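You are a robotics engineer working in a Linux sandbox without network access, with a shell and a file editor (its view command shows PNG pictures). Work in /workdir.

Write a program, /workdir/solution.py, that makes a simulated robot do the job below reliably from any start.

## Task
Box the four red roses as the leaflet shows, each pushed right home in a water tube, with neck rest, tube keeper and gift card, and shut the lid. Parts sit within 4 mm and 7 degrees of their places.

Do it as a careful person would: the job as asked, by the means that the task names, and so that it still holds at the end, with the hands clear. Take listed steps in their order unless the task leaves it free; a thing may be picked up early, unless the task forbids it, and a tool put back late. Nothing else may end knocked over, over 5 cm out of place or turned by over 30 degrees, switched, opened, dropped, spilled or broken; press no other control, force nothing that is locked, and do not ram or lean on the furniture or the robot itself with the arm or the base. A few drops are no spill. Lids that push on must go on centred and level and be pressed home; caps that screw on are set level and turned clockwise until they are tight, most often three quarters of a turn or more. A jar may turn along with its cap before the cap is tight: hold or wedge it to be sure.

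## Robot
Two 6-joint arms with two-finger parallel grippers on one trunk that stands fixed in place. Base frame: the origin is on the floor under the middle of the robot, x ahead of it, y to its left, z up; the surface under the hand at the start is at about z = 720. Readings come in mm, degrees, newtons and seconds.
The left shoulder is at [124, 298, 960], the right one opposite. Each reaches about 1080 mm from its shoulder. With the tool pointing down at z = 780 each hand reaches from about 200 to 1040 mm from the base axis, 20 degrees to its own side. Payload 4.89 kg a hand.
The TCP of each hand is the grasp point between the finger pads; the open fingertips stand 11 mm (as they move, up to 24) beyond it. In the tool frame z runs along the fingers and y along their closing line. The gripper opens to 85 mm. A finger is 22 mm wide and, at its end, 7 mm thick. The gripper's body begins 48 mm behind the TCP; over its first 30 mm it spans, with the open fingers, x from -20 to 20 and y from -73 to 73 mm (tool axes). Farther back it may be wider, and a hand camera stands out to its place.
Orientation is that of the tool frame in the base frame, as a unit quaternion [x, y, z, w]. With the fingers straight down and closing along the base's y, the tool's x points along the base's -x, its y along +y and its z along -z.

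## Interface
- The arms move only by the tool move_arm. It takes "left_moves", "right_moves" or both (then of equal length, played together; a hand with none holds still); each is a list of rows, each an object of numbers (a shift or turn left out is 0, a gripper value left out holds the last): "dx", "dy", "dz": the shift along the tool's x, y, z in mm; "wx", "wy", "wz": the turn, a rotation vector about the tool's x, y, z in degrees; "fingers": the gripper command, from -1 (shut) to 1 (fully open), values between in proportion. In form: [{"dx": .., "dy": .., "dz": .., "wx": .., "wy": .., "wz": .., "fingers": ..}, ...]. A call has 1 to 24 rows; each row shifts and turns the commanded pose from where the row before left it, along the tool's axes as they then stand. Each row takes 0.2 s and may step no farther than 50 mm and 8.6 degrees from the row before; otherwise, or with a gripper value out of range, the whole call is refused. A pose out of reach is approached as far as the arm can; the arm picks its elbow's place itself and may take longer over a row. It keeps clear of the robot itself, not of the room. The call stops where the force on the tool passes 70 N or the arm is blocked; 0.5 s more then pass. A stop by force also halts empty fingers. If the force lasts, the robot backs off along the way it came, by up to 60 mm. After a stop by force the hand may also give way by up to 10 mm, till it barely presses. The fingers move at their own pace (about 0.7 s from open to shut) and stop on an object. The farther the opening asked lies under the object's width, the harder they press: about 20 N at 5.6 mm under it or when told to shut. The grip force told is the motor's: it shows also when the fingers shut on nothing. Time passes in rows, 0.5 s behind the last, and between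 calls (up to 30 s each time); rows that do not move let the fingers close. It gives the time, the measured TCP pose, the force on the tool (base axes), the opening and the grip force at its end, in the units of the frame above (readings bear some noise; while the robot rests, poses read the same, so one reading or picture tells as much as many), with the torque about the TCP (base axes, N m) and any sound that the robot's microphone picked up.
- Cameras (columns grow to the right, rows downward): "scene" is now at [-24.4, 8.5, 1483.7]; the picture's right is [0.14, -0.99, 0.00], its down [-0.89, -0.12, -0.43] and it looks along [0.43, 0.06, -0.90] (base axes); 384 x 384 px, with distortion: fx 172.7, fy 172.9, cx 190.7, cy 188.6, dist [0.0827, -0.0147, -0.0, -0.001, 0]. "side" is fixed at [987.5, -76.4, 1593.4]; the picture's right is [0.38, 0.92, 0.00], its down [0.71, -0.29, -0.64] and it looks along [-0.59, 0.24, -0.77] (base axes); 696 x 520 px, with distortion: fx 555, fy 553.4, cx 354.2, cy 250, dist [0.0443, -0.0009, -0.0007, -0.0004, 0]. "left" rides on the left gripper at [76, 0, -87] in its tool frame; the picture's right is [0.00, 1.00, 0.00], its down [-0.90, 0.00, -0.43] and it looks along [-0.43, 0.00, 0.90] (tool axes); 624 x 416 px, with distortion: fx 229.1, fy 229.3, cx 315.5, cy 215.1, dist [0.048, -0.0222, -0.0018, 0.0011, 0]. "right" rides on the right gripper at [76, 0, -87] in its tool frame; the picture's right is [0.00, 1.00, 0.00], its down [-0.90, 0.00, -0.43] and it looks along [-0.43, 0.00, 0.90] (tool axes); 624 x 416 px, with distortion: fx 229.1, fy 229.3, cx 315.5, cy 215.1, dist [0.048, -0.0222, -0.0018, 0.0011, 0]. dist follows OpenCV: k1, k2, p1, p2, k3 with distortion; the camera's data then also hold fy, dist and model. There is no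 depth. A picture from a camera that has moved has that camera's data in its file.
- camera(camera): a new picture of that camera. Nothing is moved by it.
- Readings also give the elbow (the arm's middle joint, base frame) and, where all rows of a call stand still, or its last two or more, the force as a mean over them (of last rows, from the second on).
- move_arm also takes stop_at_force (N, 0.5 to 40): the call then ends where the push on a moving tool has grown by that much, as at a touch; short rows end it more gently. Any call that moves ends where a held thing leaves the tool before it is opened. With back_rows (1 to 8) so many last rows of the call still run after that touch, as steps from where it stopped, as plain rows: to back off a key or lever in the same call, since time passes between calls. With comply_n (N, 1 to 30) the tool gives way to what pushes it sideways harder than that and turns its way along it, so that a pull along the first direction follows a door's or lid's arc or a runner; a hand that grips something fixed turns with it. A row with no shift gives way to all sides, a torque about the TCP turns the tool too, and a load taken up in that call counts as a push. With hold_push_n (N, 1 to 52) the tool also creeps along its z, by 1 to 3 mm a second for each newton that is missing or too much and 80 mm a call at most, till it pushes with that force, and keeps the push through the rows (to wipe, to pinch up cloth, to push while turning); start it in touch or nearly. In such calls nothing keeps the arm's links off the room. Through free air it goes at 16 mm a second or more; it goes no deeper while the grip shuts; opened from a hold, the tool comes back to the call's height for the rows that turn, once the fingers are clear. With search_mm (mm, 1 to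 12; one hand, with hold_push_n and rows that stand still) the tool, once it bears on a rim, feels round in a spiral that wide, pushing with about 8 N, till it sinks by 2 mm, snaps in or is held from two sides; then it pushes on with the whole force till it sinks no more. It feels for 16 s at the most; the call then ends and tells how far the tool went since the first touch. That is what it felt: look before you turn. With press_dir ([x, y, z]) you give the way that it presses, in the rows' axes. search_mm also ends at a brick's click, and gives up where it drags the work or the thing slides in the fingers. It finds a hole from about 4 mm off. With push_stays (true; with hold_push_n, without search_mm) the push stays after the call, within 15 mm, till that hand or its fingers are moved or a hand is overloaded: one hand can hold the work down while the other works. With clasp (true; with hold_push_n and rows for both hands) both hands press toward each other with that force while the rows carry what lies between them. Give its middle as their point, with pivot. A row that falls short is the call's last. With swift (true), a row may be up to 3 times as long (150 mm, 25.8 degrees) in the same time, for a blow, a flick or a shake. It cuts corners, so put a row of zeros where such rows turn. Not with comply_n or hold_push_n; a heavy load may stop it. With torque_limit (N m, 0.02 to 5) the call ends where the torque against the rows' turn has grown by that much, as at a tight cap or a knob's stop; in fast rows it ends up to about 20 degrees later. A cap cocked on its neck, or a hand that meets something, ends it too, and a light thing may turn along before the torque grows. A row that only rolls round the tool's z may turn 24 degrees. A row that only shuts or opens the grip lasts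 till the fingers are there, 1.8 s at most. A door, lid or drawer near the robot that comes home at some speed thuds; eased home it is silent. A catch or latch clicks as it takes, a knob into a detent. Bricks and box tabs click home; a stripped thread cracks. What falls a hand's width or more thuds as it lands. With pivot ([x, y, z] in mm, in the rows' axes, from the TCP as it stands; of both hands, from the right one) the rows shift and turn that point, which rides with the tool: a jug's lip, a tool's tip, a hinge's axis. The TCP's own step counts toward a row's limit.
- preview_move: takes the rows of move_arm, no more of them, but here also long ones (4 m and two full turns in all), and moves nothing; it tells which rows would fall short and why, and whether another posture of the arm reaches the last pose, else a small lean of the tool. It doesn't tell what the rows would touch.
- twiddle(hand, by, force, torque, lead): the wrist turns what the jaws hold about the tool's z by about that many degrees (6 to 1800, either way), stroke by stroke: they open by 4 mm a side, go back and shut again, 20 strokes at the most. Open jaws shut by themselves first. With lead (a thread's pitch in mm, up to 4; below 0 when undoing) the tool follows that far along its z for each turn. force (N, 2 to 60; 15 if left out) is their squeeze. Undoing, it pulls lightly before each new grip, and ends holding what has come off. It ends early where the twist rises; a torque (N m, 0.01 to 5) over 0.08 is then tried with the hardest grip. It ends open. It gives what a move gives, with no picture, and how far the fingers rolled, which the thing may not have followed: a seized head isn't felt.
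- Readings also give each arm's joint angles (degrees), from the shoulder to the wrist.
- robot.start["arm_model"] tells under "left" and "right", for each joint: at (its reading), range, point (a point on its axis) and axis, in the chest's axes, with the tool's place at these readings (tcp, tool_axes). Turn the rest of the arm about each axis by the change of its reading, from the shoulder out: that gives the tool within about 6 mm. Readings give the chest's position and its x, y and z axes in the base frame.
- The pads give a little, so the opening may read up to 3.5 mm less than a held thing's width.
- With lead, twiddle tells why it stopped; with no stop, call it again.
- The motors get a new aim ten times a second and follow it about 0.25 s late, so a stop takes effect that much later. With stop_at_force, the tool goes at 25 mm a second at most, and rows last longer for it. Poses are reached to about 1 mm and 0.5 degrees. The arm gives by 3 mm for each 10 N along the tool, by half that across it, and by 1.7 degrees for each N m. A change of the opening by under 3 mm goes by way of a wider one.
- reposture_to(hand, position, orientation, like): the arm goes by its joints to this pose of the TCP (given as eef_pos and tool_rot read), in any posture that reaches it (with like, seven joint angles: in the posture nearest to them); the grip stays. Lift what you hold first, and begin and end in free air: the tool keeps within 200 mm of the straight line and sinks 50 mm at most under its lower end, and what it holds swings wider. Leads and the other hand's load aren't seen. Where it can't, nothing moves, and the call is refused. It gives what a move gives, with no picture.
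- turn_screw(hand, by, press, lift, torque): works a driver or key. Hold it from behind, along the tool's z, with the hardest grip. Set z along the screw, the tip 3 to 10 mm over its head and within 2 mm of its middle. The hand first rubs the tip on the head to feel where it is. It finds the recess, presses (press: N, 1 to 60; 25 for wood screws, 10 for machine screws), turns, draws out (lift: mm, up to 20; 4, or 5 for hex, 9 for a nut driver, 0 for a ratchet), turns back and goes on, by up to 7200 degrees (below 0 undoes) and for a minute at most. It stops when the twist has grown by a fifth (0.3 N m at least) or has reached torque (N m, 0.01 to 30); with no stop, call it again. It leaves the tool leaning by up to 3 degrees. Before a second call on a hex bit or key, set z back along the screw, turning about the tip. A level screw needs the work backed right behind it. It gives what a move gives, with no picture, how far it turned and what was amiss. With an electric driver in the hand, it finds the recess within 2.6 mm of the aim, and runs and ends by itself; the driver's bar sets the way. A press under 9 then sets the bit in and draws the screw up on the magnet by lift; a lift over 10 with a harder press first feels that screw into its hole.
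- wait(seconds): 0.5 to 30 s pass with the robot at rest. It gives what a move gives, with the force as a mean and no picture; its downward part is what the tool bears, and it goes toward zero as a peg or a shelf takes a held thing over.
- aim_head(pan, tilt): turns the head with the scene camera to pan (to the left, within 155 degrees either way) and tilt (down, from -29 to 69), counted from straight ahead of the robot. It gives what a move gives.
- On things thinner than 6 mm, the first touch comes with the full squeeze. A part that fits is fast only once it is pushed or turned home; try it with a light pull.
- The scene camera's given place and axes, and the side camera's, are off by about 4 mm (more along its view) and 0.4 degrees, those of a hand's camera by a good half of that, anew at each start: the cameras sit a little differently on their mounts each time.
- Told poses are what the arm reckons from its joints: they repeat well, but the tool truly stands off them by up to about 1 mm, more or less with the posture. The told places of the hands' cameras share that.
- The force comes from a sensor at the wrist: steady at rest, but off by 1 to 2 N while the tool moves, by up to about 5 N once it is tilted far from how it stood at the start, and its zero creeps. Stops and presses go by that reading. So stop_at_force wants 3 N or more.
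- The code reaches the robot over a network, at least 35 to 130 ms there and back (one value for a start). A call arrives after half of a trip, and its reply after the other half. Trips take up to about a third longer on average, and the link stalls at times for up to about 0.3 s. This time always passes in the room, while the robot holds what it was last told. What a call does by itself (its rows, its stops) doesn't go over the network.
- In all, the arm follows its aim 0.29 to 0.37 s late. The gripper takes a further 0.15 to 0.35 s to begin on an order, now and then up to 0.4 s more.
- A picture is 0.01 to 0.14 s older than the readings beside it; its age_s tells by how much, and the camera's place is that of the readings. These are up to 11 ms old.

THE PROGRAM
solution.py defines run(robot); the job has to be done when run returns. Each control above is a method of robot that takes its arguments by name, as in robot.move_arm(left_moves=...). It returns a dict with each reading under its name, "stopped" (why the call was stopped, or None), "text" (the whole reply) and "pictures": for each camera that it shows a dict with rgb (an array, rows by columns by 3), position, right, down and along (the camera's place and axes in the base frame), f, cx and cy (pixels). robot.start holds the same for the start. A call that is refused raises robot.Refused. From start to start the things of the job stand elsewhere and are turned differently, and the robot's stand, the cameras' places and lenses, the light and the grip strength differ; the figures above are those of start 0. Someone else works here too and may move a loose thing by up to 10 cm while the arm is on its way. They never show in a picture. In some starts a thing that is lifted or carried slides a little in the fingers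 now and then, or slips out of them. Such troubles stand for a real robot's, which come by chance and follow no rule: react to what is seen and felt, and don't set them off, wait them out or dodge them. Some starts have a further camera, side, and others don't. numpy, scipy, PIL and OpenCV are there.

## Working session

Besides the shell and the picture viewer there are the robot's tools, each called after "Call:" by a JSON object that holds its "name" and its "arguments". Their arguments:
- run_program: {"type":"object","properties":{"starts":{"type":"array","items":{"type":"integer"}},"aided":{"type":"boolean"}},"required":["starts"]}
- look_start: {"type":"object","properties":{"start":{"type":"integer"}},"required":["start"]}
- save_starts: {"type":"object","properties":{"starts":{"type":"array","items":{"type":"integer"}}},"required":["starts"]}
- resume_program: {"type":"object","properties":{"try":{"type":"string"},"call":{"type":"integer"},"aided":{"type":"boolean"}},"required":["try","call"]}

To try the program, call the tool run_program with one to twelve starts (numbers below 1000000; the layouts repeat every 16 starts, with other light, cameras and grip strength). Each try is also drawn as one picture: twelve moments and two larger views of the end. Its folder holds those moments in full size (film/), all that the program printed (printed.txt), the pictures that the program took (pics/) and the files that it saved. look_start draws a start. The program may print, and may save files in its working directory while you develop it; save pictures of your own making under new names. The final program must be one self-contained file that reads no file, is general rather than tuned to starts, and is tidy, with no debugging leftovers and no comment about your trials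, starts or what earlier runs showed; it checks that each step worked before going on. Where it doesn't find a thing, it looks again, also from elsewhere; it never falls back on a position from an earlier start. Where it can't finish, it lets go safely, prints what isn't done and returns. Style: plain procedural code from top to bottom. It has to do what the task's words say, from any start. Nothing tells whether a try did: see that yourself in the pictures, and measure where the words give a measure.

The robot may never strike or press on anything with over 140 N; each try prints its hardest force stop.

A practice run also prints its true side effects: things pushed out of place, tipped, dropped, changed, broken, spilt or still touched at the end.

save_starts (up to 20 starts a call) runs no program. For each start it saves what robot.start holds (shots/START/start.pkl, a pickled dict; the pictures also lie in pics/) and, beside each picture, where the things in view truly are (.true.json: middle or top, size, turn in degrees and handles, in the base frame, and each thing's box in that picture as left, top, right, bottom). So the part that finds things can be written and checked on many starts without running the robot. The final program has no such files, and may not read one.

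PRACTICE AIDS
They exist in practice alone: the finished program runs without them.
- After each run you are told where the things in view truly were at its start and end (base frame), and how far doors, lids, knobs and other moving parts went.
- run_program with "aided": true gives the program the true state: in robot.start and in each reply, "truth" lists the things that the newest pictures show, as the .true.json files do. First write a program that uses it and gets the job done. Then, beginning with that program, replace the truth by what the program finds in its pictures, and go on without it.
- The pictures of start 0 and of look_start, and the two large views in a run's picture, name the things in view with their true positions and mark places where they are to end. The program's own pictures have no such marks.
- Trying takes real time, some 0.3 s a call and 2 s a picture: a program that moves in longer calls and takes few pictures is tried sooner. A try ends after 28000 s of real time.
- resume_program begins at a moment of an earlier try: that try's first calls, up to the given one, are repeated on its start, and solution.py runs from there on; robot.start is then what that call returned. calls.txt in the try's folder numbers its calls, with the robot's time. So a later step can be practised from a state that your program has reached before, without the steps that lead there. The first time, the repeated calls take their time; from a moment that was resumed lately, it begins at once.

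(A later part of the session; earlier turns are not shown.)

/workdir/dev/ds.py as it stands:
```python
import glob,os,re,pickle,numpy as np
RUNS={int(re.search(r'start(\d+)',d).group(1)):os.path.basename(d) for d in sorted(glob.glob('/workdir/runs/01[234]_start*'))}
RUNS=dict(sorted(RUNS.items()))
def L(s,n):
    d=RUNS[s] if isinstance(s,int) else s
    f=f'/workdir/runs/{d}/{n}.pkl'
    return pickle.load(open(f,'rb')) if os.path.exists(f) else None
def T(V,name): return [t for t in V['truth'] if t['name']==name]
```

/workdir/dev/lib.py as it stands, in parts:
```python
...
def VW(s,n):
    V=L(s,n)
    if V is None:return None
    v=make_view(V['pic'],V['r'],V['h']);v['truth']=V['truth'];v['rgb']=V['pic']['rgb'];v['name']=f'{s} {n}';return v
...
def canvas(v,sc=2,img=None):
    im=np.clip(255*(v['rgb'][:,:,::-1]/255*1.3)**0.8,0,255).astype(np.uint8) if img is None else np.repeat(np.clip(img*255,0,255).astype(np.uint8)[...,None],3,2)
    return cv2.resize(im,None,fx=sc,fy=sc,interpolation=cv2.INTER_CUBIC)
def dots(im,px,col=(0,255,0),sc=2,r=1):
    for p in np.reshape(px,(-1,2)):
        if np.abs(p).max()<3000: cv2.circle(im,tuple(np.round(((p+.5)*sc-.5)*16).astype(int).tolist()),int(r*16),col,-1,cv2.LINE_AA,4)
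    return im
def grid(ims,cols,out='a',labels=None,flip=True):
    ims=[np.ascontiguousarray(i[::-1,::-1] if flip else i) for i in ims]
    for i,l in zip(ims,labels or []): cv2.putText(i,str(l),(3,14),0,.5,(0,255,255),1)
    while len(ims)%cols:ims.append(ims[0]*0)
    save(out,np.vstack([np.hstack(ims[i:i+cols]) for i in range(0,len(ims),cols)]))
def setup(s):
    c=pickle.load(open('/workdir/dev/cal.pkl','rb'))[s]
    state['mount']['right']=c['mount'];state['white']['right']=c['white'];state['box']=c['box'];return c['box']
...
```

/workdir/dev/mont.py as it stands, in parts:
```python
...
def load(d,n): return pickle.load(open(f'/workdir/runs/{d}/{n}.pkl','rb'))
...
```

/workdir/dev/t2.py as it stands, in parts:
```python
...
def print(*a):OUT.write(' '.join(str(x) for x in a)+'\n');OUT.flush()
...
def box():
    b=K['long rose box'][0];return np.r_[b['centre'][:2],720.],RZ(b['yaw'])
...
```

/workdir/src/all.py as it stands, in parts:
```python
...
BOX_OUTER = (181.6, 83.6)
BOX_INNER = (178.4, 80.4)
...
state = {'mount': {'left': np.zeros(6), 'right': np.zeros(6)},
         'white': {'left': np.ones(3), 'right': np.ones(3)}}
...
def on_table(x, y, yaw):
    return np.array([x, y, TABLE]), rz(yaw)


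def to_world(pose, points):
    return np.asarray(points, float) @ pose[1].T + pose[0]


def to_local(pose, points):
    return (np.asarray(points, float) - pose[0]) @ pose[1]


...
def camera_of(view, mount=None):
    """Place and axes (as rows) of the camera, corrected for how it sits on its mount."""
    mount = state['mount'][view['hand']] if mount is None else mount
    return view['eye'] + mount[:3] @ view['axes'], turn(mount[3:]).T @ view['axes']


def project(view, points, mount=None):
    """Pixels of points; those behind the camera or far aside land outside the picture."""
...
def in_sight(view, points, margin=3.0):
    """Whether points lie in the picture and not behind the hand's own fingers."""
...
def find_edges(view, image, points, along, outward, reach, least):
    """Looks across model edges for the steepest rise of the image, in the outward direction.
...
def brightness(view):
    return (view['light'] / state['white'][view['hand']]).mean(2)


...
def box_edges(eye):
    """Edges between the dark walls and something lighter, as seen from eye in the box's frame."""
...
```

Call:
{"name": "run_program", "arguments": {"starts": [0,1,3,4,5,7,8,9,10,13,14,22], "aided": true}}

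```text
start 0: the program ran to its end; ended at 36 s after 26 calls; force stops 0; side effects: none; picture: runs/015_start0/film.png
truly, at the start (base frame, mm): long rose box middle [368.0, 111.0, 752.0], turned -91.0 degrees; neck rest middle [187.0, 182.0, 745.0], turned -99.0 degrees; tube keeper middle [222.0, 177.0, 753.0], turned -99.0 degrees; gift card middle [182.0, 23.0, 753.0], turned -81.0 degrees; water tube middle [264.0, 358.0, 766.0], turned -83.0 degrees; water tube middle [310.0, 363.0, 766.0], turned -83.0 degrees; water tube middle [356.0, 368.0, 766.0], turned -83.0 degrees; water tube middle [401.0, 373.0, 766.0], turned -83.0 degrees; long red rose middle [332.0, -114.0, 733.0], turned 0.0 degrees; short red rose middle [297.0, -157.0, 734.0], turned 0.0 degrees; long red rose middle [332.0, -200.0, 733.0], turned 0.0 degrees; short red rose middle [297.0, -243.0, 734.0], turned 0.0 degrees; rose box leaflet middle [638.0, 80.0, 853.0], turned -95.0 degrees; rose box lid middle [486.0, 109.0, 863.0], turned to 112.0 degrees (shut 0.0, open 112.0); tube rack middle [333.0, 366.0, 738.0], turned -83.0 degrees
truly, at the end (base frame, mm): long rose box middle [368.0, 111.0, 752.0], turned -91.0 degrees; neck rest middle [187.0, 182.0, 745.0], turned -99.0 degrees; tube keeper middle [222.0, 177.0, 753.0], turned -99.0 degrees; gift card middle [182.0, 23.0, 753.0], turned -81.0 degrees; water tube middle [264.0, 358.0, 766.0], turned -83.0 degrees; water tube middle [310.0, 363.0, 766.0], turned -83.0 degrees; water tube middle [356.0, 368.0, 766.0], turned -83.0 degrees; water tube middle [401.0, 373.0, 766.0], turned -83.0 degrees; long red rose middle [332.0, -114.0, 733.0], turned 0.0 degrees; short red rose middle [297.0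, -157.0, 734.0], turned 0.0 degrees; long red rose middle [332.0, -200.0, 733.0], turned 0.0 degrees; short red rose middle [297.0, -243.0, 734.0], turned 0.0 degrees; tube rack middle [333.0, 366.0, 738.0], turned -83.0 degrees; rose box lid middle [486.0, 109.0, 863.0], turned to 112.0 degrees (shut 0.0, open 112.0); slotted block middle [205.0, 180.0, 729.0], turned -99.0 degrees; rose box leaflet middle [638.0, 80.0, 853.0], turned -95.0 degrees
truly, parts that move: rose box lid turns from 0 (shut) to 112 (open) degrees: 112 at the start, 112 to 112 on the way, 112 at the end

start 1: the program ran to its end; ended at 36 s after 26 calls; force stops 0; side effects: none; picture: runs/015_start1/film.png
truly, at the start (base frame, mm): long rose box middle [374.0, -19.0, 752.0], turned -91.0 degrees; neck rest middle [205.0, 29.0, 745.0], turned -78.0 degrees; tube keeper middle [240.0, 37.0, 753.0], turned -78.0 degrees; gift card middle [225.0, -107.0, 753.0], turned -112.0 degrees; water tube middle [257.0, 213.0, 766.0], turned -85.0 degrees; water tube middle [303.0, 217.0, 766.0], turned -85.0 degrees; water tube middle [349.0, 221.0, 766.0], turned -85.0 degrees; water tube middle [395.0, 225.0, 766.0], turned -85.0 degrees; long red rose middle [332.0, -264.0, 733.0], turned 0.0 degrees; short red rose middle [297.0, -307.0, 734.0], turned 0.0 degrees; long red rose middle [332.0, -350.0, 733.0], turned 0.0 degrees; short red rose middle [297.0, -393.0, 734.0], turned 0.0 degrees; rose box lid middle [491.0, -21.0, 863.0], turned to 112.0 degrees (shut 0.0, open 112.0); rose box leaflet middle [627.0, -139.0, 853.0], turned -88.0 degrees; tube rack middle [326.0, 219.0, 738.0], turned -85.0 degrees; satin reel middle [818.0, 115.0, 733.0], turned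 -180.0 degrees
truly, at the end (base frame, mm): long rose box middle [374.0, -19.0, 752.0], turned -91.0 degrees; neck rest middle [205.0, 29.0, 745.0], turned -78.0 degrees; tube keeper middle [240.0, 37.0, 753.0], turned -78.0 degrees; gift card middle [225.0, -107.0, 753.0], turned -112.0 degrees; water tube middle [257.0, 213.0, 766.0], turned -85.0 degrees; water tube middle [303.0, 217.0, 766.0], turned -85.0 degrees; water tube middle [349.0, 221.0, 766.0], turned -85.0 degrees; water tube middle [395.0, 225.0, 766.0], turned -85.0 degrees; long red rose middle [332.0, -264.0, 733.0], turned 0.0 degrees; short red rose middle [297.0, -307.0, 734.0], turned 0.0 degrees; long red rose middle [332.0, -350.0, 733.0], turned 0.0 degrees; short red rose middle [297.0, -393.0, 734.0], turned 0.0 degrees; tube rack middle [326.0, 219.0, 738.0], turned -85.0 degrees; rose box lid middle [491.0, -21.0, 863.0], turned to 112.0 degrees (shut 0.0, open 112.0); slotted block middle [223.0, 33.0, 729.0], turned -78.0 degrees; card holder middle [229.0, -108.0, 728.0], turned -112.0 degrees
truly, parts that move: rose box lid turns from 0 (shut) to 112 (open) degrees: 112 at the start, 112 to 112 on the way, 112 at the end

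start 3: the program ran to its end; ended at 36 s after 26 calls; force stops 0; side effects: none; picture: runs/015_start3/film.png
truly, at the start (base frame, mm): long rose box middle [394.0, 71.0, 752.0], turned -89.0 degrees; neck rest middle [220.0, 155.0, 745.0], turned -81.0 degrees; tube keeper middle [256.0, 161.0, 753.0], turned -81.0 degrees; gift card middle [258.0, -34.0, 753.0], turned -102.0 degrees; water tube middle [349.0, 307.0, 766.0], turned -85.0 degrees; water tube middle [395.0, 312.0, 766.0], turned -85.0 degrees; water tube middle [441.0, 316.0, 766.0], turned -85.0 degrees; water tube middle [486.0, 320.0, 766.0], turned -85.0 degrees; long red rose middle [382.0, -164.0, 733.0], turned 0.0 degrees; short red rose middle [347.0, -207.0, 734.0], turned 0.0 degrees; long red rose middle [382.0, -250.0, 733.0], turned 0.0 degrees; short red rose middle [347.0, -293.0, 734.0], turned 0.0 degrees; rose box lid middle [512.0, 72.0, 863.0], turned to 112.0 degrees (shut 0.0, open 112.0); rose box leaflet middle [715.0, 11.0, 853.0], turned -89.0 degrees; satin reel middle [880.0, 305.0, 733.0], turned 180.0 degrees; satin reel middle [868.0, 215.0, 733.0], turned 180.0 degrees
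truly, at the end (base frame, mm): long rose box middle [394.0, 71.0, 752.0], turned -89.0 degrees; neck rest middle [220.0, 155.0, 745.0], turned -81.0 degrees; tube keeper middle [256.0, 161.0, 753.0], turned -81.0 degrees; gift card middle [258.0, -34.0, 753.0], turned -102.0 degrees; water tube middle [349.0, 307.0, 766.0], turned -85.0 degrees; water tube middle [395.0, 312.0, 766.0], turned -85.0 degrees; water tube middle [441.0, 316.0, 766.0], turned -85.0 degrees; water tube middle [486.0, 320.0, 766.0], turned -85.0 degrees; long red rose middle [382.0, -164.0, 733.0], turned 0.0 degrees; short red rose middle [347.0, -207.0, 734.0], turned 0.0 degrees; long red rose middle [382.0, -250.0, 733.0], turned 0.0 degrees; short red rose middle [347.0, -293.0, 734.0], turned 0.0 degrees; tube rack middle [418.0, 314.0, 738.0], turned -85.0 degrees; rose box lid middle [512.0, 72.0, 863.0], turned to 112.0 degrees (shut 0.0, open 112.0); slotted block middle [238.0, 158.0, 729.0], turned -81.0 degrees; card holder middle [262.0, -35.0, 728.0], turned -102.0 degrees
truly, parts that move: rose box lid turns from 0 (shut) to 112 (open) degrees: 112 at the start, 112 to 112 on the way, 112 at the end

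start 4: the program ran to its end; ended at 36 s after 26 calls; force stops 0; side effects: none; picture: runs/015_start4/film.png
truly, at the start (base frame, mm): long rose box middle [516.0, -84.0, 752.0], turned -93.0 degrees; neck rest middle [337.0, 3.0, 745.0], turned -94.0 degrees; tube keeper middle [373.0, 0.0, 753.0], turned -94.0 degrees; gift card middle [326.0, -205.0, 753.0], turned -85.0 degrees; water tube middle [287.0, 156.0, 766.0], turned -85.0 degrees; water tube middle [333.0, 160.0, 766.0], turned -85.0 degrees; water tube middle [379.0, 165.0, 766.0], turned -85.0 degrees; water tube middle [425.0, 169.0, 766.0], turned -85.0 degrees; long red rose middle [432.0, -314.0, 733.0], turned 0.0 degrees; short red rose middle [397.0, -357.0, 734.0], turned 0.0 degrees; long red rose middle [432.0, -400.0, 733.0], turned 0.0 degrees; short red rose middle [397.0, -443.0, 734.0], turned 0.0 degrees; rose box lid middle [634.0, -90.0, 863.0], turned to 112.0 degrees (shut 0.0, open 112.0); rose box leaflet middle [732.0, -185.0, 853.0], turned -90.0 degrees; satin reel middle [918.0, 65.0, 733.0], turned -180.0 degrees; satin reel middle [918.0, -25.0, 733.0], turned -180.0 degrees
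truly, at the end (base frame, mm): long rose box middle [516.0, -84.0, 752.0], turned -93.0 degrees; neck rest middle [337.0, 3.0, 745.0], turned -94.0 degrees; tube keeper middle [373.0, 0.0, 753.0], turned -94.0 degrees; gift card middle [326.0, -205.0, 753.0], turned -85.0 degrees; water tube middle [287.0, 156.0, 766.0], turned -85.0 degrees; water tube middle [333.0, 160.0, 766.0], turned -85.0 degrees; water tube middle [379.0, 165.0, 766.0], turned -85.0 degrees; water tube middle [425.0, 169.0, 766.0], turned -85.0 degrees; long red rose middle [432.0, -314.0, 733.0], turned 0.0 degrees; short red rose middle [397.0, -357.0, 734.0], turned 0.0 degrees; long red rose middle [432.0, -400.0, 733.0], turned 0.0 degrees; short red rose middle [397.0, -443.0, 734.0], turned 0.0 degrees; tube rack middle [356.0, 163.0, 738.0], turned -85.0 degrees; rose box lid middle [634.0, -90.0, 863.0], turned to 112.0 degrees (shut 0.0, open 112.0); slotted block middle [355.0, 1.0, 729.0], turned -94.0 degrees; rose box leaflet middle [732.0, -185.0, 853.0], turned -90.0 degrees
truly, parts that move: rose box lid turns from 0 (shut) to 112 (open) degrees: 112 at the start, 112 to 112 on the way, 112 at the end

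start 5: the program ran to its end; ended at 37 s after 26 calls; force stops 0; side effects: none; picture: runs/015_start5/film.png
truly, at the start (base frame, mm): long rose box middle [401.0, 111.0, 752.0], turned -90.0 degrees; neck rest middle [235.0, 224.0, 745.0], turned -87.0 degrees; tube keeper middle [271.0, 225.0, 753.0], turned -87.0 degrees; gift card middle [241.0, -31.0, 753.0], turned -97.0 degrees; water tube middle [328.0, 352.0, 766.0], turned -88.0 degrees; water tube middle [374.0, 354.0, 766.0], turned -88.0 degrees; water tube middle [420.0, 355.0, 766.0], turned -88.0 degrees; water tube middle [466.0, 357.0, 766.0], turned -88.0 degrees; long red rose middle [382.0, -114.0, 733.0], turned 0.0 degrees; short red rose middle [347.0, -157.0, 734.0], turned 0.0 degrees; long red rose middle [382.0, -200.0, 733.0], turned 0.0 degrees; short red rose middle [347.0, -243.0, 734.0], turned 0.0 degrees; rose box leaflet middle [616.0, 180.0, 853.0], turned -91.0 degrees; rose box lid middle [518.0, 112.0, 863.0], turned to 112.0 degrees (shut 0.0, open 112.0); tube rack middle [397.0, 355.0, 738.0], turned -88.0 degrees; satin reel middle [880.0, 355.0, 733.0], turned 180.0 degrees
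truly, at the end (base frame, mm): long rose box middle [401.0, 111.0, 752.0], turned -90.0 degrees; neck rest middle [235.0, 224.0, 745.0], turned -87.0 degrees; tube keeper middle [271.0, 225.0, 753.0], turned -87.0 degrees; gift card middle [241.0, -31.0, 753.0], turned -97.0 degrees; water tube middle [328.0, 352.0, 766.0], turned -88.0 degrees; water tube middle [374.0, 354.0, 766.0], turned -88.0 degrees; water tube middle [420.0, 355.0, 766.0], turned -88.0 degrees; water tube middle [466.0, 357.0, 766.0], turned -88.0 degrees; long red rose middle [382.0, -114.0, 733.0], turned 0.0 degrees; short red rose middle [347.0, -157.0, 734.0], turned 0.0 degrees; long red rose middle [382.0, -200.0, 733.0], turned 0.0 degrees; short red rose middle [347.0, -243.0, 734.0], turned 0.0 degrees; tube rack middle [397.0, 355.0, 738.0], turned -88.0 degrees; rose box lid middle [518.0, 112.0, 863.0], turned to 112.0 degrees (shut 0.0, open 112.0); slotted block middle [253.0, 224.0, 729.0], turned -87.0 degrees; rose box leaflet middle [616.0, 180.0, 853.0], turned -91.0 degrees
truly, parts that move: rose box lid turns from 0 (shut) to 112 (open) degrees: 112 at the start, 112 to 112 on the way, 112 at the end

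start 7: the program ran to its end; ended at 36 s after 26 calls; force stops 0; side effects: none; picture: runs/015_start7/film.png
truly, at the start (base frame, mm): long rose box middle [461.0, 58.0, 752.0], turned -90.0 degrees; neck rest middle [273.0, 115.0, 745.0], turned -95.0 degrees; tube keeper middle [308.0, 112.0, 753.0], turned -95.0 degrees; gift card middle [303.0, -31.0, 753.0], turned -105.0 degrees; water tube middle [361.0, 304.0, 766.0], turned -85.0 degrees; water tube middle [407.0, 307.0, 766.0], turned -85.0 degrees; water tube middle [453.0, 311.0, 766.0], turned -85.0 degrees; water tube middle [499.0, 314.0, 766.0], turned -85.0 degrees; long red rose middle [382.0, -164.0, 733.0], turned 0.0 degrees; short red rose middle [347.0, -207.0, 734.0], turned 0.0 degrees; long red rose middle [382.0, -250.0, 733.0], turned 0.0 degrees; short red rose middle [347.0, -293.0, 734.0], turned 0.0 degrees; satin reel middle [880.0, 305.0, 733.0], turned 180.0 degrees; rose box lid middle [578.0, 59.0, 863.0], turned to 112.0 degrees (shut 0.0, open 112.0); satin reel middle [868.0, 215.0, 733.0], turned 180.0 degrees; rose box leaflet middle [706.0, 70.0, 853.0], turned -86.0 degrees
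truly, at the end (base frame, mm): long rose box middle [461.0, 58.0, 752.0], turned -90.0 degrees; neck rest middle [273.0, 115.0, 745.0], turned -95.0 degrees; tube keeper middle [308.0, 112.0, 753.0], turned -95.0 degrees; gift card middle [303.0, -31.0, 753.0], turned -105.0 degrees; water tube middle [361.0, 304.0, 766.0], turned -85.0 degrees; water tube middle [407.0, 307.0, 766.0], turned -85.0 degrees; water tube middle [453.0, 311.0, 766.0], turned -85.0 degrees; water tube middle [499.0, 314.0, 766.0], turned -85.0 degrees; long red rose middle [382.0, -164.0, 733.0], turned 0.0 degrees; short red rose middle [347.0, -207.0, 734.0], turned 0.0 degrees; long red rose middle [382.0, -250.0, 733.0], turned 0.0 degrees; short red rose middle [347.0, -293.0, 734.0], turned 0.0 degrees; tube rack middle [430.0, 309.0, 738.0], turned -85.0 degrees; rose box lid middle [578.0, 59.0, 863.0], turned to 112.0 degrees (shut 0.0, open 112.0); slotted block middle [290.0, 114.0, 729.0], turned -95.0 degrees; rose box leaflet middle [706.0, 70.0, 853.0], turned -86.0 degrees
truly, parts that move: rose box lid turns from 0 (shut) to 112 (open) degrees: 112 at the start, 112 to 112 on the way, 112 at the end

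start 8: the program ran to its end; ended at 36 s after 26 calls; force stops 0; side effects: none; picture: runs/015_start8/film.png
truly, at the start (base frame, mm): long rose box middle [486.0, 22.0, 752.0], turned -91.0 degrees; neck rest middle [309.0, 150.0, 745.0], turned -76.0 degrees; tube keeper middle [343.0, 159.0, 753.0], turned -76.0 degrees; gift card middle [287.0, -98.0, 753.0], turned -96.0 degrees; water tube middle [394.0, 264.0, 758.0], turned -133.0 degrees; water tube middle [479.0, 269.0, 766.0], turned -84.0 degrees; water tube middle [525.0, 274.0, 766.0], turned -84.0 degrees; water tube middle [570.0, 278.0, 766.0], turned -84.0 degrees; long red rose middle [432.0, -214.0, 733.0], turned 0.0 degrees; short red rose middle [397.0, -257.0, 734.0], turned 0.0 degrees; long red rose middle [432.0, -300.0, 733.0], turned 0.0 degrees; short red rose middle [396.0, -343.0, 734.0], turned 0.0 degrees; rose box lid middle [603.0, 19.0, 863.0], turned to 112.0 degrees (shut 0.0, open 112.0); tube rack middle [502.0, 271.0, 738.0], turned -84.0 degrees; rose box leaflet middle [735.0, 25.0, 853.0], turned -88.0 degrees; slotted block middle [326.0, 154.0, 729.0], turned -76.0 degrees
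truly, at the end (base frame, mm): long rose box middle [486.0, 22.0, 752.0], turned -91.0 degrees; neck rest middle [309.0, 150.0, 745.0], turned -76.0 degrees; tube keeper middle [343.0, 159.0, 753.0], turned -76.0 degrees; gift card middle [287.0, -98.0, 753.0], turned -96.0 degrees; water tube middle [394.0, 264.0, 758.0], turned -133.0 degrees; water tube middle [479.0, 269.0, 766.0], turned -84.0 degrees; water tube middle [525.0, 274.0, 766.0], turned -84.0 degrees; water tube middle [570.0, 278.0, 766.0], turned -84.0 degrees; long red rose middle [432.0, -214.0, 733.0], turned 0.0 degrees; short red rose middle [397.0, -257.0, 734.0], turned 0.0 degrees; long red rose middle [432.0, -300.0, 733.0], turned 0.0 degrees; short red rose middle [396.0, -343.0, 734.0], turned 0.0 degrees; tube rack middle [502.0, 271.0, 738.0], turned -84.0 degrees; rose box lid middle [603.0, 19.0, 863.0], turned to 112.0 degrees (shut 0.0, open 112.0); slotted block middle [326.0, 154.0, 729.0], turned -76.0 degrees; rose box leaflet middle [735.0, 25.0, 853.0], turned -88.0 degrees
truly, parts that move: rose box lid turns from 0 (shut) to 112 (open) degrees: 112 at the start, 112 to 112 on the way, 112 at the end

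start 9: the program ran to its end; ended at 36 s after 26 calls; force stops 0; side effects: none; picture: runs/015_start9/film.png
truly, at the start (base frame, mm): long rose box middle [446.0, 21.0, 752.0], turned -94.0 degrees; neck rest middle [252.0, 192.0, 745.0], turned -91.0 degrees; tube keeper middle [288.0, 192.0, 753.0], turned -91.0 degrees; gift card middle [246.0, -77.0, 753.0], turned -108.0 degrees; water tube middle [351.0, 257.0, 766.0], turned -85.0 degrees; water tube middle [397.0, 261.0, 766.0], turned -85.0 degrees; water tube middle [443.0, 265.0, 766.0], turned -85.0 degrees; water tube middle [528.0, 250.0, 758.0], turned -158.0 degrees; long red rose middle [382.0, -214.0, 733.0], turned 0.0 degrees; short red rose middle [347.0, -257.0, 734.0], turned 0.0 degrees; long red rose middle [382.0, -300.0, 733.0], turned 0.0 degrees; short red rose middle [346.0, -343.0, 734.0], turned 0.0 degrees; rose box lid middle [563.0, 12.0, 863.0], turned to 112.0 degrees (shut 0.0, open 112.0); tube rack middle [420.0, 263.0, 738.0], turned -85.0 degrees; rose box leaflet middle [697.0, -58.0, 853.0], turned -87.0 degrees; slotted block middle [270.0, 192.0, 729.0], turned -91.0 degrees
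truly, at the end (base frame, mm): long rose box middle [446.0, 21.0, 752.0], turned -94.0 degrees; neck rest middle [252.0, 192.0, 745.0], turned -91.0 degrees; tube keeper middle [288.0, 192.0, 753.0], turned -91.0 degrees; gift card middle [246.0, -77.0, 753.0], turned -108.0 degrees; water tube middle [351.0, 257.0, 766.0], turned -85.0 degrees; water tube middle [397.0, 261.0, 766.0], turned -85.0 degrees; water tube middle [443.0, 265.0, 766.0], turned -85.0 degrees; water tube middle [528.0, 250.0, 758.0], turned -158.0 degrees; long red rose middle [382.0, -214.0, 733.0], turned 0.0 degrees; short red rose middle [347.0, -257.0, 734.0], turned 0.0 degrees; long red rose middle [382.0, -300.0, 733.0], turned 0.0 degrees; short red rose middle [346.0, -343.0, 734.0], turned 0.0 degrees; tube rack middle [420.0, 263.0, 738.0], turned -85.0 degrees; rose box lid middle [563.0, 12.0, 863.0], turned to 112.0 degrees (shut 0.0, open 112.0); slotted block middle [270.0, 192.0, 729.0], turned -91.0 degrees; rose box leaflet middle [697.0, -58.0, 853.0], turned -87.0 degrees
truly, parts that move: rose box lid turns from 0 (shut) to 112 (open) degrees: 112 at the start, 112 to 112 on the way, 112 at the end

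start 10: the program ran to its end; ended at 36 s after 26 calls; force stops 0; side effects: none; picture: runs/015_start10/film.png
truly, at the start (base frame, mm): long rose box middle [571.0, 23.0, 752.0], turned -92.0 degrees; neck rest middle [394.0, 115.0, 745.0], turned -84.0 degrees; tube keeper middle [429.0, 119.0, 753.0], turned -84.0 degrees; gift card middle [314.0, -95.0, 753.0], turned -87.0 degrees; water tube middle [431.0, 257.0, 766.0], turned -83.0 degrees; water tube middle [477.0, 263.0, 766.0], turned -83.0 degrees; water tube middle [522.0, 268.0, 766.0], turned -83.0 degrees; water tube middle [568.0, 274.0, 766.0], turned -83.0 degrees; long red rose middle [482.0, -214.0, 733.0], turned 0.0 degrees; short red rose middle [447.0, -257.0, 734.0], turned 0.0 degrees; long red rose middle [482.0, -300.0, 733.0], turned 0.0 degrees; short red rose middle [446.0, -343.0, 734.0], turned 0.0 degrees; rose box lid middle [688.0, 18.0, 863.0], turned to 112.0 degrees (shut 0.0, open 112.0); tube rack middle [499.0, 266.0, 738.0], turned -83.0 degrees; slotted block middle [411.0, 117.0, 729.0], turned -84.0 degrees; rose box leaflet middle [796.0, 10.0, 853.0], turned -96.0 degrees
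truly, at the end (base frame, mm): long rose box middle [571.0, 23.0, 752.0], turned -92.0 degrees; neck rest middle [394.0, 115.0, 745.0], turned -84.0 degrees; tube keeper middle [429.0, 119.0, 753.0], turned -84.0 degrees; gift card middle [314.0, -95.0, 753.0], turned -87.0 degrees; water tube middle [431.0, 257.0, 766.0], turned -83.0 degrees; water tube middle [477.0, 263.0, 766.0], turned -83.0 degrees; water tube middle [522.0, 268.0, 766.0], turned -83.0 degrees; water tube middle [568.0, 274.0, 766.0], turned -83.0 degrees; long red rose middle [482.0, -214.0, 733.0], turned 0.0 degrees; short red rose middle [447.0, -257.0, 734.0], turned 0.0 degrees; long red rose middle [482.0, -300.0, 733.0], turned 0.0 degrees; short red rose middle [446.0, -343.0, 734.0], turned 0.0 degrees; tube rack middle [499.0, 266.0, 738.0], turned -83.0 degrees; rose box lid middle [688.0, 18.0, 863.0], turned to 112.0 degrees (shut 0.0, open 112.0); slotted block middle [411.0, 117.0, 729.0], turned -84.0 degrees; rose box leaflet middle [796.0, 10.0, 853.0], turned -96.0 degrees
truly, parts that move: rose box lid turns from 0 (shut) to 112 (open) degrees: 112 at the start, 112 to 112 on the way, 112 at the end

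start 13: the program ran to its end; ended at 36 s after 26 calls; force stops 0; side effects: none; picture: runs/015_start13/film.png
truly, at the start (base frame, mm): long rose box middle [421.0, -31.0, 752.0], turned -87.0 degrees; neck rest middle [251.0, 66.0, 745.0], turned -93.0 degrees; tube keeper middle [287.0, 64.0, 753.0], turned -93.0 degrees; gift card middle [246.0, -168.0, 753.0], turned -112.0 degrees; water tube middle [372.0, 229.0, 766.0], turned -95.0 degrees; water tube middle [418.0, 225.0, 766.0], turned -95.0 degrees; water tube middle [464.0, 221.0, 766.0], turned -95.0 degrees; water tube middle [510.0, 217.0, 766.0], turned -95.0 degrees; long red rose middle [332.0, -264.0, 733.0], turned 0.0 degrees; short red rose middle [297.0, -307.0, 734.0], turned 0.0 degrees; long red rose middle [332.0, -350.0, 733.0], turned 0.0 degrees; short red rose middle [297.0, -393.0, 734.0], turned 0.0 degrees; rose box lid middle [538.0, -24.0, 863.0], turned to 112.0 degrees (shut 0.0, open 112.0); tube rack middle [441.0, 223.0, 738.0], turned -95.0 degrees; rose box leaflet middle [652.0, -132.0, 853.0], turned -86.0 degrees; slotted block middle [269.0, 65.0, 729.0], turned -93.0 degrees
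truly, at the end (base frame, mm): long rose box middle [421.0, -31.0, 752.0], turned -87.0 degrees; neck rest middle [251.0, 66.0, 745.0], turned -93.0 degrees; tube keeper middle [287.0, 64.0, 753.0], turned -93.0 degrees; gift card middle [246.0, -168.0, 753.0], turned -112.0 degrees; water tube middle [372.0, 229.0, 766.0], turned -95.0 degrees; water tube middle [418.0, 225.0, 766.0], turned -95.0 degrees; water tube middle [464.0, 221.0, 766.0], turned -95.0 degrees; water tube middle [510.0, 217.0, 766.0], turned -95.0 degrees; long red rose middle [332.0, -264.0, 733.0], turned 0.0 degrees; short red rose middle [297.0, -307.0, 734.0], turned 0.0 degrees; long red rose middle [332.0, -350.0, 733.0], turned 0.0 degrees; short red rose middle [297.0, -393.0, 734.0], turned 0.0 degrees; tube rack middle [441.0, 223.0, 738.0], turned -95.0 degrees; rose box lid middle [538.0, -24.0, 863.0], turned to 112.0 degrees (shut 0.0, open 112.0); slotted block middle [269.0, 65.0, 729.0], turned -93.0 degrees; rose box leaflet middle [652.0, -132.0, 853.0], turned -86.0 degrees
truly, parts that move: rose box lid turns from 0 (shut) to 112 (open) degrees: 112 at the start, 112 to 112 on the way, 112 at the end

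start 14: the program ran to its end; ended at 34 s after 26 calls; force stops 0; side effects: none; picture: runs/015_start14/film.png
truly, at the start (base frame, mm): long rose box middle [477.0, -23.0, 752.0], turned -91.0 degrees; neck rest middle [266.0, 17.0, 745.0], turned -94.0 degrees; tube keeper middle [302.0, 15.0, 753.0], turned -94.0 degrees; gift card middle [335.0, -131.0, 753.0], turned -83.0 degrees; water tube middle [330.0, 232.0, 758.0], turned 166.0 degrees; water tube middle [442.0, 219.0, 766.0], turned -92.0 degrees; water tube middle [488.0, 218.0, 766.0], turned -92.0 degrees; water tube middle [533.0, 217.0, 766.0], turned -92.0 degrees; long red rose middle [432.0, -264.0, 733.0], turned 0.0 degrees; short red rose middle [397.0, -307.0, 734.0], turned 0.0 degrees; long red rose middle [432.0, -350.0, 733.0], turned 0.0 degrees; short red rose middle [396.0, -393.0, 734.0], turned 0.0 degrees; rose box lid middle [595.0, -25.0, 863.0], turned to 112.0 degrees (shut 0.0, open 112.0); tube rack middle [465.0, 219.0, 738.0], turned -92.0 degrees; rose box leaflet middle [748.0, -93.0, 853.0], turned -95.0 degrees; card holder middle [338.0, -130.0, 728.0], turned -83.0 degrees
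truly, at the end (base frame, mm): long rose box middle [477.0, -23.0, 752.0], turned -91.0 degrees; neck rest middle [266.0, 17.0, 745.0], turned -94.0 degrees; tube keeper middle [302.0, 15.0, 753.0], turned -94.0 degrees; gift card middle [335.0, -131.0, 753.0], turned -83.0 degrees; water tube middle [330.0, 232.0, 758.0], turned 166.0 degrees; water tube middle [442.0, 219.0, 766.0], turned -92.0 degrees; water tube middle [488.0, 218.0, 766.0], turned -92.0 degrees; water tube middle [533.0, 217.0, 766.0], turned -92.0 degrees; long red rose middle [432.0, -264.0, 733.0], turned 0.0 degrees; short red rose middle [397.0, -307.0, 734.0], turned 0.0 degrees; long red rose middle [432.0, -350.0, 733.0], turned 0.0 degrees; short red rose middle [396.0, -393.0, 734.0], turned 0.0 degrees; tube rack middle [465.0, 219.0, 738.0], turned -92.0 degrees; rose box lid middle [595.0, -25.0, 863.0], turned to 112.0 degrees (shut 0.0, open 112.0); slotted block middle [284.0, 16.0, 729.0], turned -94.0 degrees; rose box leaflet middle [748.0, -93.0, 853.0], turned -95.0 degrees
truly, parts that move: rose box lid turns from 0 (shut) to 112 (open) degrees: 112 at the start, 112 to 112 on the way, 112 at the end

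start 22: the program ran to its end; ended at 36 s after 26 calls; force stops 0; side effects: none; picture: runs/015_start22/film.png
truly, at the start (base frame, mm): long rose box middle [413.0, 109.0, 752.0], turned -91.0 degrees; neck rest middle [183.0, 238.0, 745.0], turned -91.0 degrees; tube keeper middle [219.0, 237.0, 753.0], turned -91.0 degrees; gift card middle [266.0, 88.0, 753.0], turned -98.0 degrees; water tube middle [291.0, 348.0, 766.0], turned -87.0 degrees; water tube middle [337.0, 350.0, 766.0], turned -87.0 degrees; water tube middle [383.0, 353.0, 766.0], turned -87.0 degrees; water tube middle [429.0, 356.0, 766.0], turned -87.0 degrees; long red rose middle [332.0, -114.0, 733.0], turned 0.0 degrees; short red rose middle [297.0, -157.0, 734.0], turned 0.0 degrees; long red rose middle [332.0, -200.0, 733.0], turned 0.0 degrees; short red rose middle [297.0, -243.0, 734.0], turned 0.0 degrees; rose box leaflet middle [659.0, -21.0, 853.0], turned -87.0 degrees; tube rack middle [360.0, 352.0, 738.0], turned -87.0 degrees; rose box lid middle [530.0, 107.0, 863.0], turned to 112.0 degrees (shut 0.0, open 112.0)
truly, at the end (base frame, mm): long rose box middle [413.0, 109.0, 752.0], turned -91.0 degrees; neck rest middle [183.0, 238.0, 745.0], turned -91.0 degrees; tube keeper middle [219.0, 237.0, 753.0], turned -91.0 degrees; gift card middle [266.0, 88.0, 753.0], turned -98.0 degrees; water tube middle [291.0, 348.0, 766.0], turned -87.0 degrees; water tube middle [337.0, 350.0, 766.0], turned -87.0 degrees; water tube middle [383.0, 353.0, 766.0], turned -87.0 degrees; water tube middle [429.0, 356.0, 766.0], turned -87.0 degrees; long red rose middle [332.0, -114.0, 733.0], turned 0.0 degrees; short red rose middle [297.0, -157.0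, 734.0], turned 0.0 degrees; long red rose middle [332.0, -200.0, 733.0], turned 0.0 degrees; short red rose middle [297.0, -243.0, 734.0], turned 0.0 degrees; tube rack middle [360.0, 352.0, 738.0], turned -87.0 degrees; rose box lid middle [530.0, 107.0, 863.0], turned to 112.0 degrees (shut 0.0, open 112.0); slotted block middle [201.0, 237.0, 729.0], turned -91.0 degrees; card holder middle [269.0, 87.0, 728.0], turned -98.0 degrees
truly, parts that move: rose box lid turns from 0 (shut) to 112 (open) degrees: 112 at the start, 112 to 112 on the way, 112 at the end
```

```bash
cd /workdir/dev; cat > e6.py <<'E'
from lib import *
S15=[0,1,3,4,5,7,8,9,10,13,14,22]
NAMES=['sv_c','calC','calA','calD','calB']
G0=np.array([178.8,80.8,181.3,83.3,3,0,0, 11,22.5,12.5,0,0,0,0])  # Li Wi Lo Wo zf biasF biasR | hw tip drop off biasP lin curl
def boxpts(P,kind,G):
    Q=P.copy()
    for ax in (0,1):
        m=np.abs(np.abs(P[:,ax])-BOX_INNER[ax])<1e-6;Q[m,ax]=np.sign(P[m,ax])*G[ax]
        m=np.abs(np.abs(P[:,ax])-BOX_OUTER[ax])<1e-6;Q[m,ax]=np.sign(P[m,ax])*G[2+ax]
    Q[P[:,2]<10,2]=G[4];return Q
def pad(gap,G):
    hw,tip,drop,off,_,lin,curl=G[7:];t=tip-drop*(gap/85)**2-lin*(gap/85)-curl*(gap/85)**4;E=[]
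    for s in(1,-1):
        y=s*(gap/2+off)
        E+=[((x,y,t),(1,0,0),(0,-s,1)) for x in np.linspace(-8,8,7)]+[((-hw,y,z),(0,0,1),(-1,-s,0)) for z in t-np.linspace(3,18,7)]+[((hw,y+s*w,t),(0,1,0),(0,0,1)) for w in np.linspace(1.5,5,6)]
    return [np.array(x,float) for x in zip(*E)]
data={}
for s in S15:
    b=setup(s);vs=[VW('015_start%d'%s,n) for n in NAMES];t=T(vs[0],'long rose box')[0]
    data[s]=dict(vs=vs,tr=np.r_[t['centre'][:2],t['yaw']],x=np.r_[b,state['mount']['right']],white=state['white']['right'])
G=G0.copy()
def measure(D,G,reach):
    state['mount']['right']=D['x'][3:];state['white']['right']=D['white'];box=on_table(*D['x'][:3]);M=[]
    for v in D['vs']:
        P,A,O=box_edges(to_local(box,camera_of(v)[0]));rim=np.abs(P[:,:2]).max(1)>1e9;rim=(P*O).sum(1)>0
        W=to_world(box,boxpts(P,0,G));w=v['light']/D['white']
        f1,p1,n1=find_edges(v,brightness(v),W,A@box[1].T,O@box[1].T,reach,.05);f2,p2,n2=find_edges(v,w[...,0]-w[...,2],W,A@box[1].T,O@box[1].T,reach,.01)
        f=np.where(rim,f2,f1)&in_sight(v,W);px=np.where(rim[:,None],p2,p1)
        Pp,Ap,Op=pad(v['gap'],G);R=v['tool'][1]
        f3,p3,n3=find_edges(v,brightness(v),to_world(v['tool'],Pp),Ap@R.T,Op@R.T,reach+2,.15)
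        if v['name'][-4:] not in('calA','calB','calD'): f3[:]=False
        M.append((v,P[f],px[f],n1[f],rim[f],f3,p3[f3],n3[f3]))
    return M
def res(x,G,M,tr,wt,sep=False):
    o=[]
    for v,P,px,n,rim,f3,p3,n3 in M:
        o.append((((project(v,to_world(on_table(*x[:3]),boxpts(P,0,G)),x[3:])-px)*n).sum(1)-np.where(rim,G[6],G[5]))*.5)
        o.append((((project(v,to_world(v['tool'],pad(v['gap'],G)[0][f3]),x[3:])-p3)*n3).sum(1)-G[11]))
    if sep:return o
    return np.concatenate(o+[(x[:3]-tr)*wt,x[3:]/np.repeat([5,.5],3)*.3])
from scipy.sparse import lil_matrix
for reach in (5,3,2):
    Ms={s:measure(D,G,reach) for s,D in data.items()}
    def allres(z): return np.concatenate([res(z[14+9*i:23+9*i],z[:14],Ms[s],data[s]['tr'],.2) for i,s in enumerate(S15)]+[[(z[4]-3)*3,z[13]*.1]])
    z=np.r_[G,np.concatenate([data[s]['x'] for s in S15])];ns=[len(res(data[s]['x'],G,Ms[s],0,0)) for s in S15]
    J=lil_matrix((sum(ns)+2,len(z)));J[:,:14]=1;k=0
    for i,n in enumerate(ns):J[k:k+n,14+9*i:23+9*i]=1;k+=n
    z=least_squares(allres,z,jac_sparsity=J,loss='soft_l1',f_scale=.2,x_scale='jac',max_nfev=25).x;G=z[:14]
    for i,s in enumerate(S15):data[s]['x']=z[14+9*i:23+9*i]
    print(G)
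for s,D in data.items():print(s,D['x'][:3]-D['tr'],D['x'][3:],' '.join('%d:%.2f'%(len(r),np.median(np.abs(r))) for r in res(D['x'],G,Ms[s],0,0,True) if len(r)))
print('mean',np.mean([np.r_[D['x'][:3]-D['tr'],D['x'][3:]] for D in data.values()],0),[round(v['gap'],1) for v in D['vs']])
pickle.dump({s:D['x'] for s,D in data.items()},open('x6.pkl','wb'))
E
time python e6.py
```

```text
[ 180.12   80.93  183.     83.8     4.63   -0.1    -0.5    10.43  -14.45  233.33   -0.74    1.3  -210.91    0.03]
[ 180.08   80.9   183.     83.81    4.63   -0.06   -0.47   10.27  -14.28  233.43   -0.68    1.2  -210.79   -0.38]
[ 180.04   80.89  182.96   83.79    4.64   -0.06   -0.48   10.28  -14.18  232.77   -0.69    1.22 -210.16   -0.47]
0 [ 0.3   1.05 -0.09] [-0.14 -2.13 -4.54 -0.11 -0.    0.07] 253:0.06 271:0.10 127:0.05 33:0.22 175:0.07 19:0.33 158:0.09 40:0.17
1 [-0.34  0.   -0.09] [ 0.25 -0.19  2.3  -0.11  0.2   0.14] 263:0.08 185:0.07 116:0.18 31:0.18 155:0.10 19:0.10 134:0.09 40:0.27
3 [ 1.57 -0.65 -0.18] [ 3.1  -0.05  1.78 -0.1  -0.09 -0.1 ] 282:0.07 254:0.06 122:0.06 25:1.80 183:0.10 16:0.87 165:0.07 40:0.77
4 [-0.61 -0.31  0.43] [ 1.31 -0.08 -4.99  0.32  0.48 -0.04] 168:0.09 275:0.10 121:0.10 30:1.76 185:0.14 20:1.05 160:0.08 40:0.59
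5 [-0.53  1.64  0.5 ] [ 1.27  0.85 -2.84 -0.08 -0.09  0.46] 300:0.07 274:0.06 127:0.10 33:0.48 187:0.11 19:0.18 173:0.08 40:0.29
7 [-0.31 -0.56  0.03] [-0.34  1.14  3.73  0.17 -0.13 -0.23] 261:0.08 188:0.04 123:0.10 26:0.76 169:0.07 17:0.06 158:0.07 40:0.25
8 [ 0.12  0.02 -0.15] [ 0.19  0.4   1.68 -0.35  0.07  0.31] 174:0.09 210:0.08 121:0.05 30:0.71 152:0.07 19:1.00 149:0.06 40:1.10
9 [-1.01  0.2  -0.47] [ 1.22  1.87 -2.64 -0.23  0.03 -0.26] 254:0.07 210:0.07 128:0.05 29:0.24 150:0.06 10:1.20 141:0.07 40:0.18
10 [-0.48 -0.33 -0.09] [-0.57  0.47 -5.86 -0.01  0.44  0.14] 236:0.07 258:0.06 125:0.18 33:0.63 180:0.06 20:0.69 172:0.05 40:0.22
13 [-1.38 -1.31  0.35] [-1.12 -0.43  3.24 -0.27  0.09 -0.19] 303:0.09 183:0.06 111:0.09 17:0.37 189:0.11 10:0.69 153:0.08 40:0.52
14 [ 0.2  -0.69 -0.02] [ 1.05  0.91 -7.55 -0.21 -0.01 -0.01] 176:0.08 277:0.05 121:0.11 32:0.80 194:0.06 9:0.50 162:0.05 40:0.97
22 [-0.67  1.24 -0.02] [ 0.56 -0.4   5.94 -0.15  0.1   0.23] 256:0.09 182:0.12 124:0.12 26:1.86 149:0.08 17:1.40 163:0.05 40:0.94
mean [-0.26  0.02  0.02  0.56  0.2  -0.81 -0.09  0.09  0.04] [85.1, 40.3, 60.5, 20.3, 20.3]
real	0m48.243s
user	0m55.613s
sys	0m0.388s
```

```bash
cd /workdir/dev; python - <<'E'
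s=open('e6.py').read()
s=s.replace("G0=np.array([178.8,80.8,181.3,83.3,3,0,0, 11,22.5,12.5,0,0,0,0])","G0=np.array([180,81,183,84,4.6,0,-.5, 11,22.3,17.5,0,0,0,7.]);X6=pickle.load(open('x6.pkl','rb'))")
s=s.replace("t=tip-drop*(gap/85)**2-lin*(gap/85)-curl*(gap/85)**4;","t=tip if gap<40 else drop;off=off if gap<40 else lin;")
s=s.replace("x=np.r_[b,state['mount']['right']]","x=np.r_[X6[s],0]")
s=s.replace("x[3:]","x[3:9]").replace("D['x'][3:]","D['x'][3:9]").replace("on_table(*x[:3])","BX(x)").replace("on_table(*D['x'][:3])","BX(D['x'])").replace("def boxpts","def BX(x): return np.r_[x[:2],720+x[9]],rz(x[2])\ndef boxpts")
s=s.replace("14+9*i:23+9*i","14+10*i:24+10*i").replace("(x[:3]-tr)*wt,","(x[:3]-tr)*wt,[x[9]*.3],").replace("(z[4]-3)*3,z[13]*.1","(z[7]-11)*3,z[11]*3").replace("D['x'][3:9],' '","D['x'][3:],' '").replace("open('x6.pkl','wb')","open('x7.pkl','wb')")
s=s.replace("reach+2,.15","reach+2,.1")
s+='''
for s in (3,4,22):
    D=data[s];r=res(D['x'],G,Ms[s],0,0,True)
    print(s,np.round(r[5],1),np.round(r[9],1))
ims=[]
for s in (3,4):
  D=data[s];state['mount']['right']=D['x'][3:9]
  for k in (2,3,4):
    v=D['vs'][k];im=canvas(v,3);dots(im,project(v,to_world(v['tool'],pad(v['gap'],G)[0])),(0,0,255),3,1);dots(im,Ms[s][k][6],(0,255,0),3,1);ims.append(im[220*3:330*3,215*3:415*3])
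grid(ims,3)
'''
open('e7.py','w').write(s)
E
python e7.py
```

```text
[180.2   80.93 183.04  83.76   4.52  -0.09  -0.49  10.13  20.82  15.71  -0.6    1.03  -0.75   7.  ]
[180.09  80.95 182.9   83.74   4.42  -0.11  -0.44  10.15  19.99  14.85  -0.71   1.24  -0.85   7.  ]
[180.07  80.96 182.87  83.73   4.42  -0.11  -0.45  10.1   19.69  14.75  -0.6    1.01  -0.72   7.  ]
0 [ 0.34  1.05 -0.09] [-0.14 -0.6  -6.86 -0.03  0.    0.07  2.77] 253:0.06 271:0.08 127:0.05 35:0.29 174:0.07 20:0.08 158:0.08 40:0.21
1 [-0.33 -0.03 -0.09] [ 0.25  1.27 -0.02 -0.03  0.2   0.15  2.7 ] 265:0.08 188:0.07 114:0.15 32:0.25 154:0.08 20:0.08 134:0.10 40:0.28
3 [ 1.59 -0.65 -0.19] [ 2.99  1.01  0.13 -0.04 -0.07 -0.08  2.04] 283:0.07 254:0.06 122:0.06 31:1.24 183:0.11 18:0.33 165:0.06 40:0.98
4 [-0.61 -0.35  0.42] [ 1.33  1.46 -8.13  0.34  0.47 -0.03  3.74] 168:0.12 275:0.10 120:0.12 32:1.69 183:0.14 21:0.84 158:0.08 40:0.61
5 [-0.51  1.65  0.51] [ 1.2   2.52 -5.63 -0.   -0.07  0.47  3.41] 300:0.07 274:0.07 126:0.12 39:0.12 185:0.11 22:0.18 173:0.07 40:0.35
7 [-0.34 -0.58  0.04] [-0.39  2.74  0.86  0.23 -0.12 -0.25  3.43] 282:0.08 188:0.05 123:0.11 28:0.67 168:0.08 18:0.15 157:0.07 40:0.23
8 [ 0.15  0.02 -0.15] [ 0.07  1.89 -0.57 -0.26  0.1   0.33  2.69] 174:0.09 209:0.09 121:0.04 33:0.78 151:0.06 21:0.73 148:0.06 40:1.19
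9 [-1.02  0.16 -0.47] [ 1.21  3.5  -5.58 -0.17  0.03 -0.26  3.47] 254:0.06 211:0.06 126:0.05 30:0.24 150:0.05 16:0.19 141:0.07 40:0.20
10 [-0.5  -0.36 -0.09] [-0.6   2.   -8.88  0.02  0.45  0.15  3.62] 236:0.05 258:0.06 124:0.16 37:0.80 176:0.06 21:0.55 170:0.05 40:0.13
13 [-1.34 -1.33  0.32] [-1.04  0.8   1.1  -0.22  0.08 -0.18  2.55] 303:0.09 183:0.06 111:0.09 26:0.25 188:0.10 14:0.13 151:0.09 40:0.37
14 [ 0.18 -0.72 -0.01] [  1.     2.35 -10.07  -0.15   0.    -0.01   3.  ] 176:0.08 277:0.05 119:0.11 35:0.75 191:0.06 18:0.32 161:0.05 40:0.99
22 [-0.71  1.19  0.01] [ 0.51  1.13  3.09 -0.1   0.11  0.2   3.36] 256:0.08 182:0.11 124:0.11 32:1.80 148:0.08 19:1.21 161:0.05 40:0.93
mean [-0.26  0.01  0.02  0.53  1.67 -3.38 -0.03  0.1   0.05] [85.1, 40.3, 60.5, 20.3, 20.3]
3 [ 1.4  1.   0.9  1.2  1.1  1.3  1.3  1.1  1.2  1.1  1.   1.2  1.3  0.7  0.  -0.1  0.3  1.1 -2.2 -2.6 -2.5 -2.7 -2.5 -2.6 -2.6 -2.2 -2.3 -2.4 -1.8 -0.2  0.4] [-0.8 -0.9 -0.8 -0.8 -0.9 -1.  -0.9 -0.7 -0.8 -0.9 -0.7 -0.6 -0.8 -0.7 -1.4 -1.3 -1.3 -1.3 -1.3 -1.3  1.   0.9  0.9  0.8  0.7  0.8  1.   1.2  1.   1.2  1.   1.1  1.1
  1.1 -1.3 -1.3 -1.3 -1.3 -1.3 -1.3]
4 [-1.4 -1.7 -1.5 -1.7 -1.4 -1.7 -1.3 -2.  -2.2  1.8  2.1  2.5  2.2  1.6  1.6  1.6  1.8  1.6  1.8  2.3  1.1  0.7  0.5  0.5  0.5  0.6  0.4  2.3  2.2  2.2  2.3  2.4] [ 0.6  0.6  0.5  0.5  0.5  0.5  0.6  0.6  0.6  0.6  0.8  0.7  0.7  0.9  0.  -0.   0.   0.  -0.  -0.  -1.2 -1.1 -1.1 -1.1 -1.2 -1.1 -1.  -1.  -1.1 -1.3 -1.2 -1.3 -1.3
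 -1.2  0.   0.1  0.1  0.1  0.1  0. ]
22 [-1.8 -2.  -2.1 -2.  -2.2 -2.1 -2.1 -1.8 -2.  -2.1 -2.  -2.1 -0.1  0.4  1.2  2.2  1.7  1.8  1.6  1.8  1.8  1.9  2.   1.7  1.2 -3.  -4.4  0.9  0.2 -0.3 -0.2  0.1] [ 1.4  1.3  1.1  1.2  1.3  1.2  1.5  1.2  1.   1.1  1.3  1.2  1.4  1.3  0.4  0.4  0.4  0.4  0.5  0.5 -0.8 -1.  -1.  -0.9 -0.9 -0.9 -0.8 -0.9 -0.9 -0.9 -1.  -0.9 -1.
 -1.   0.4  0.4  0.4  0.4  0.4  0.4]
```

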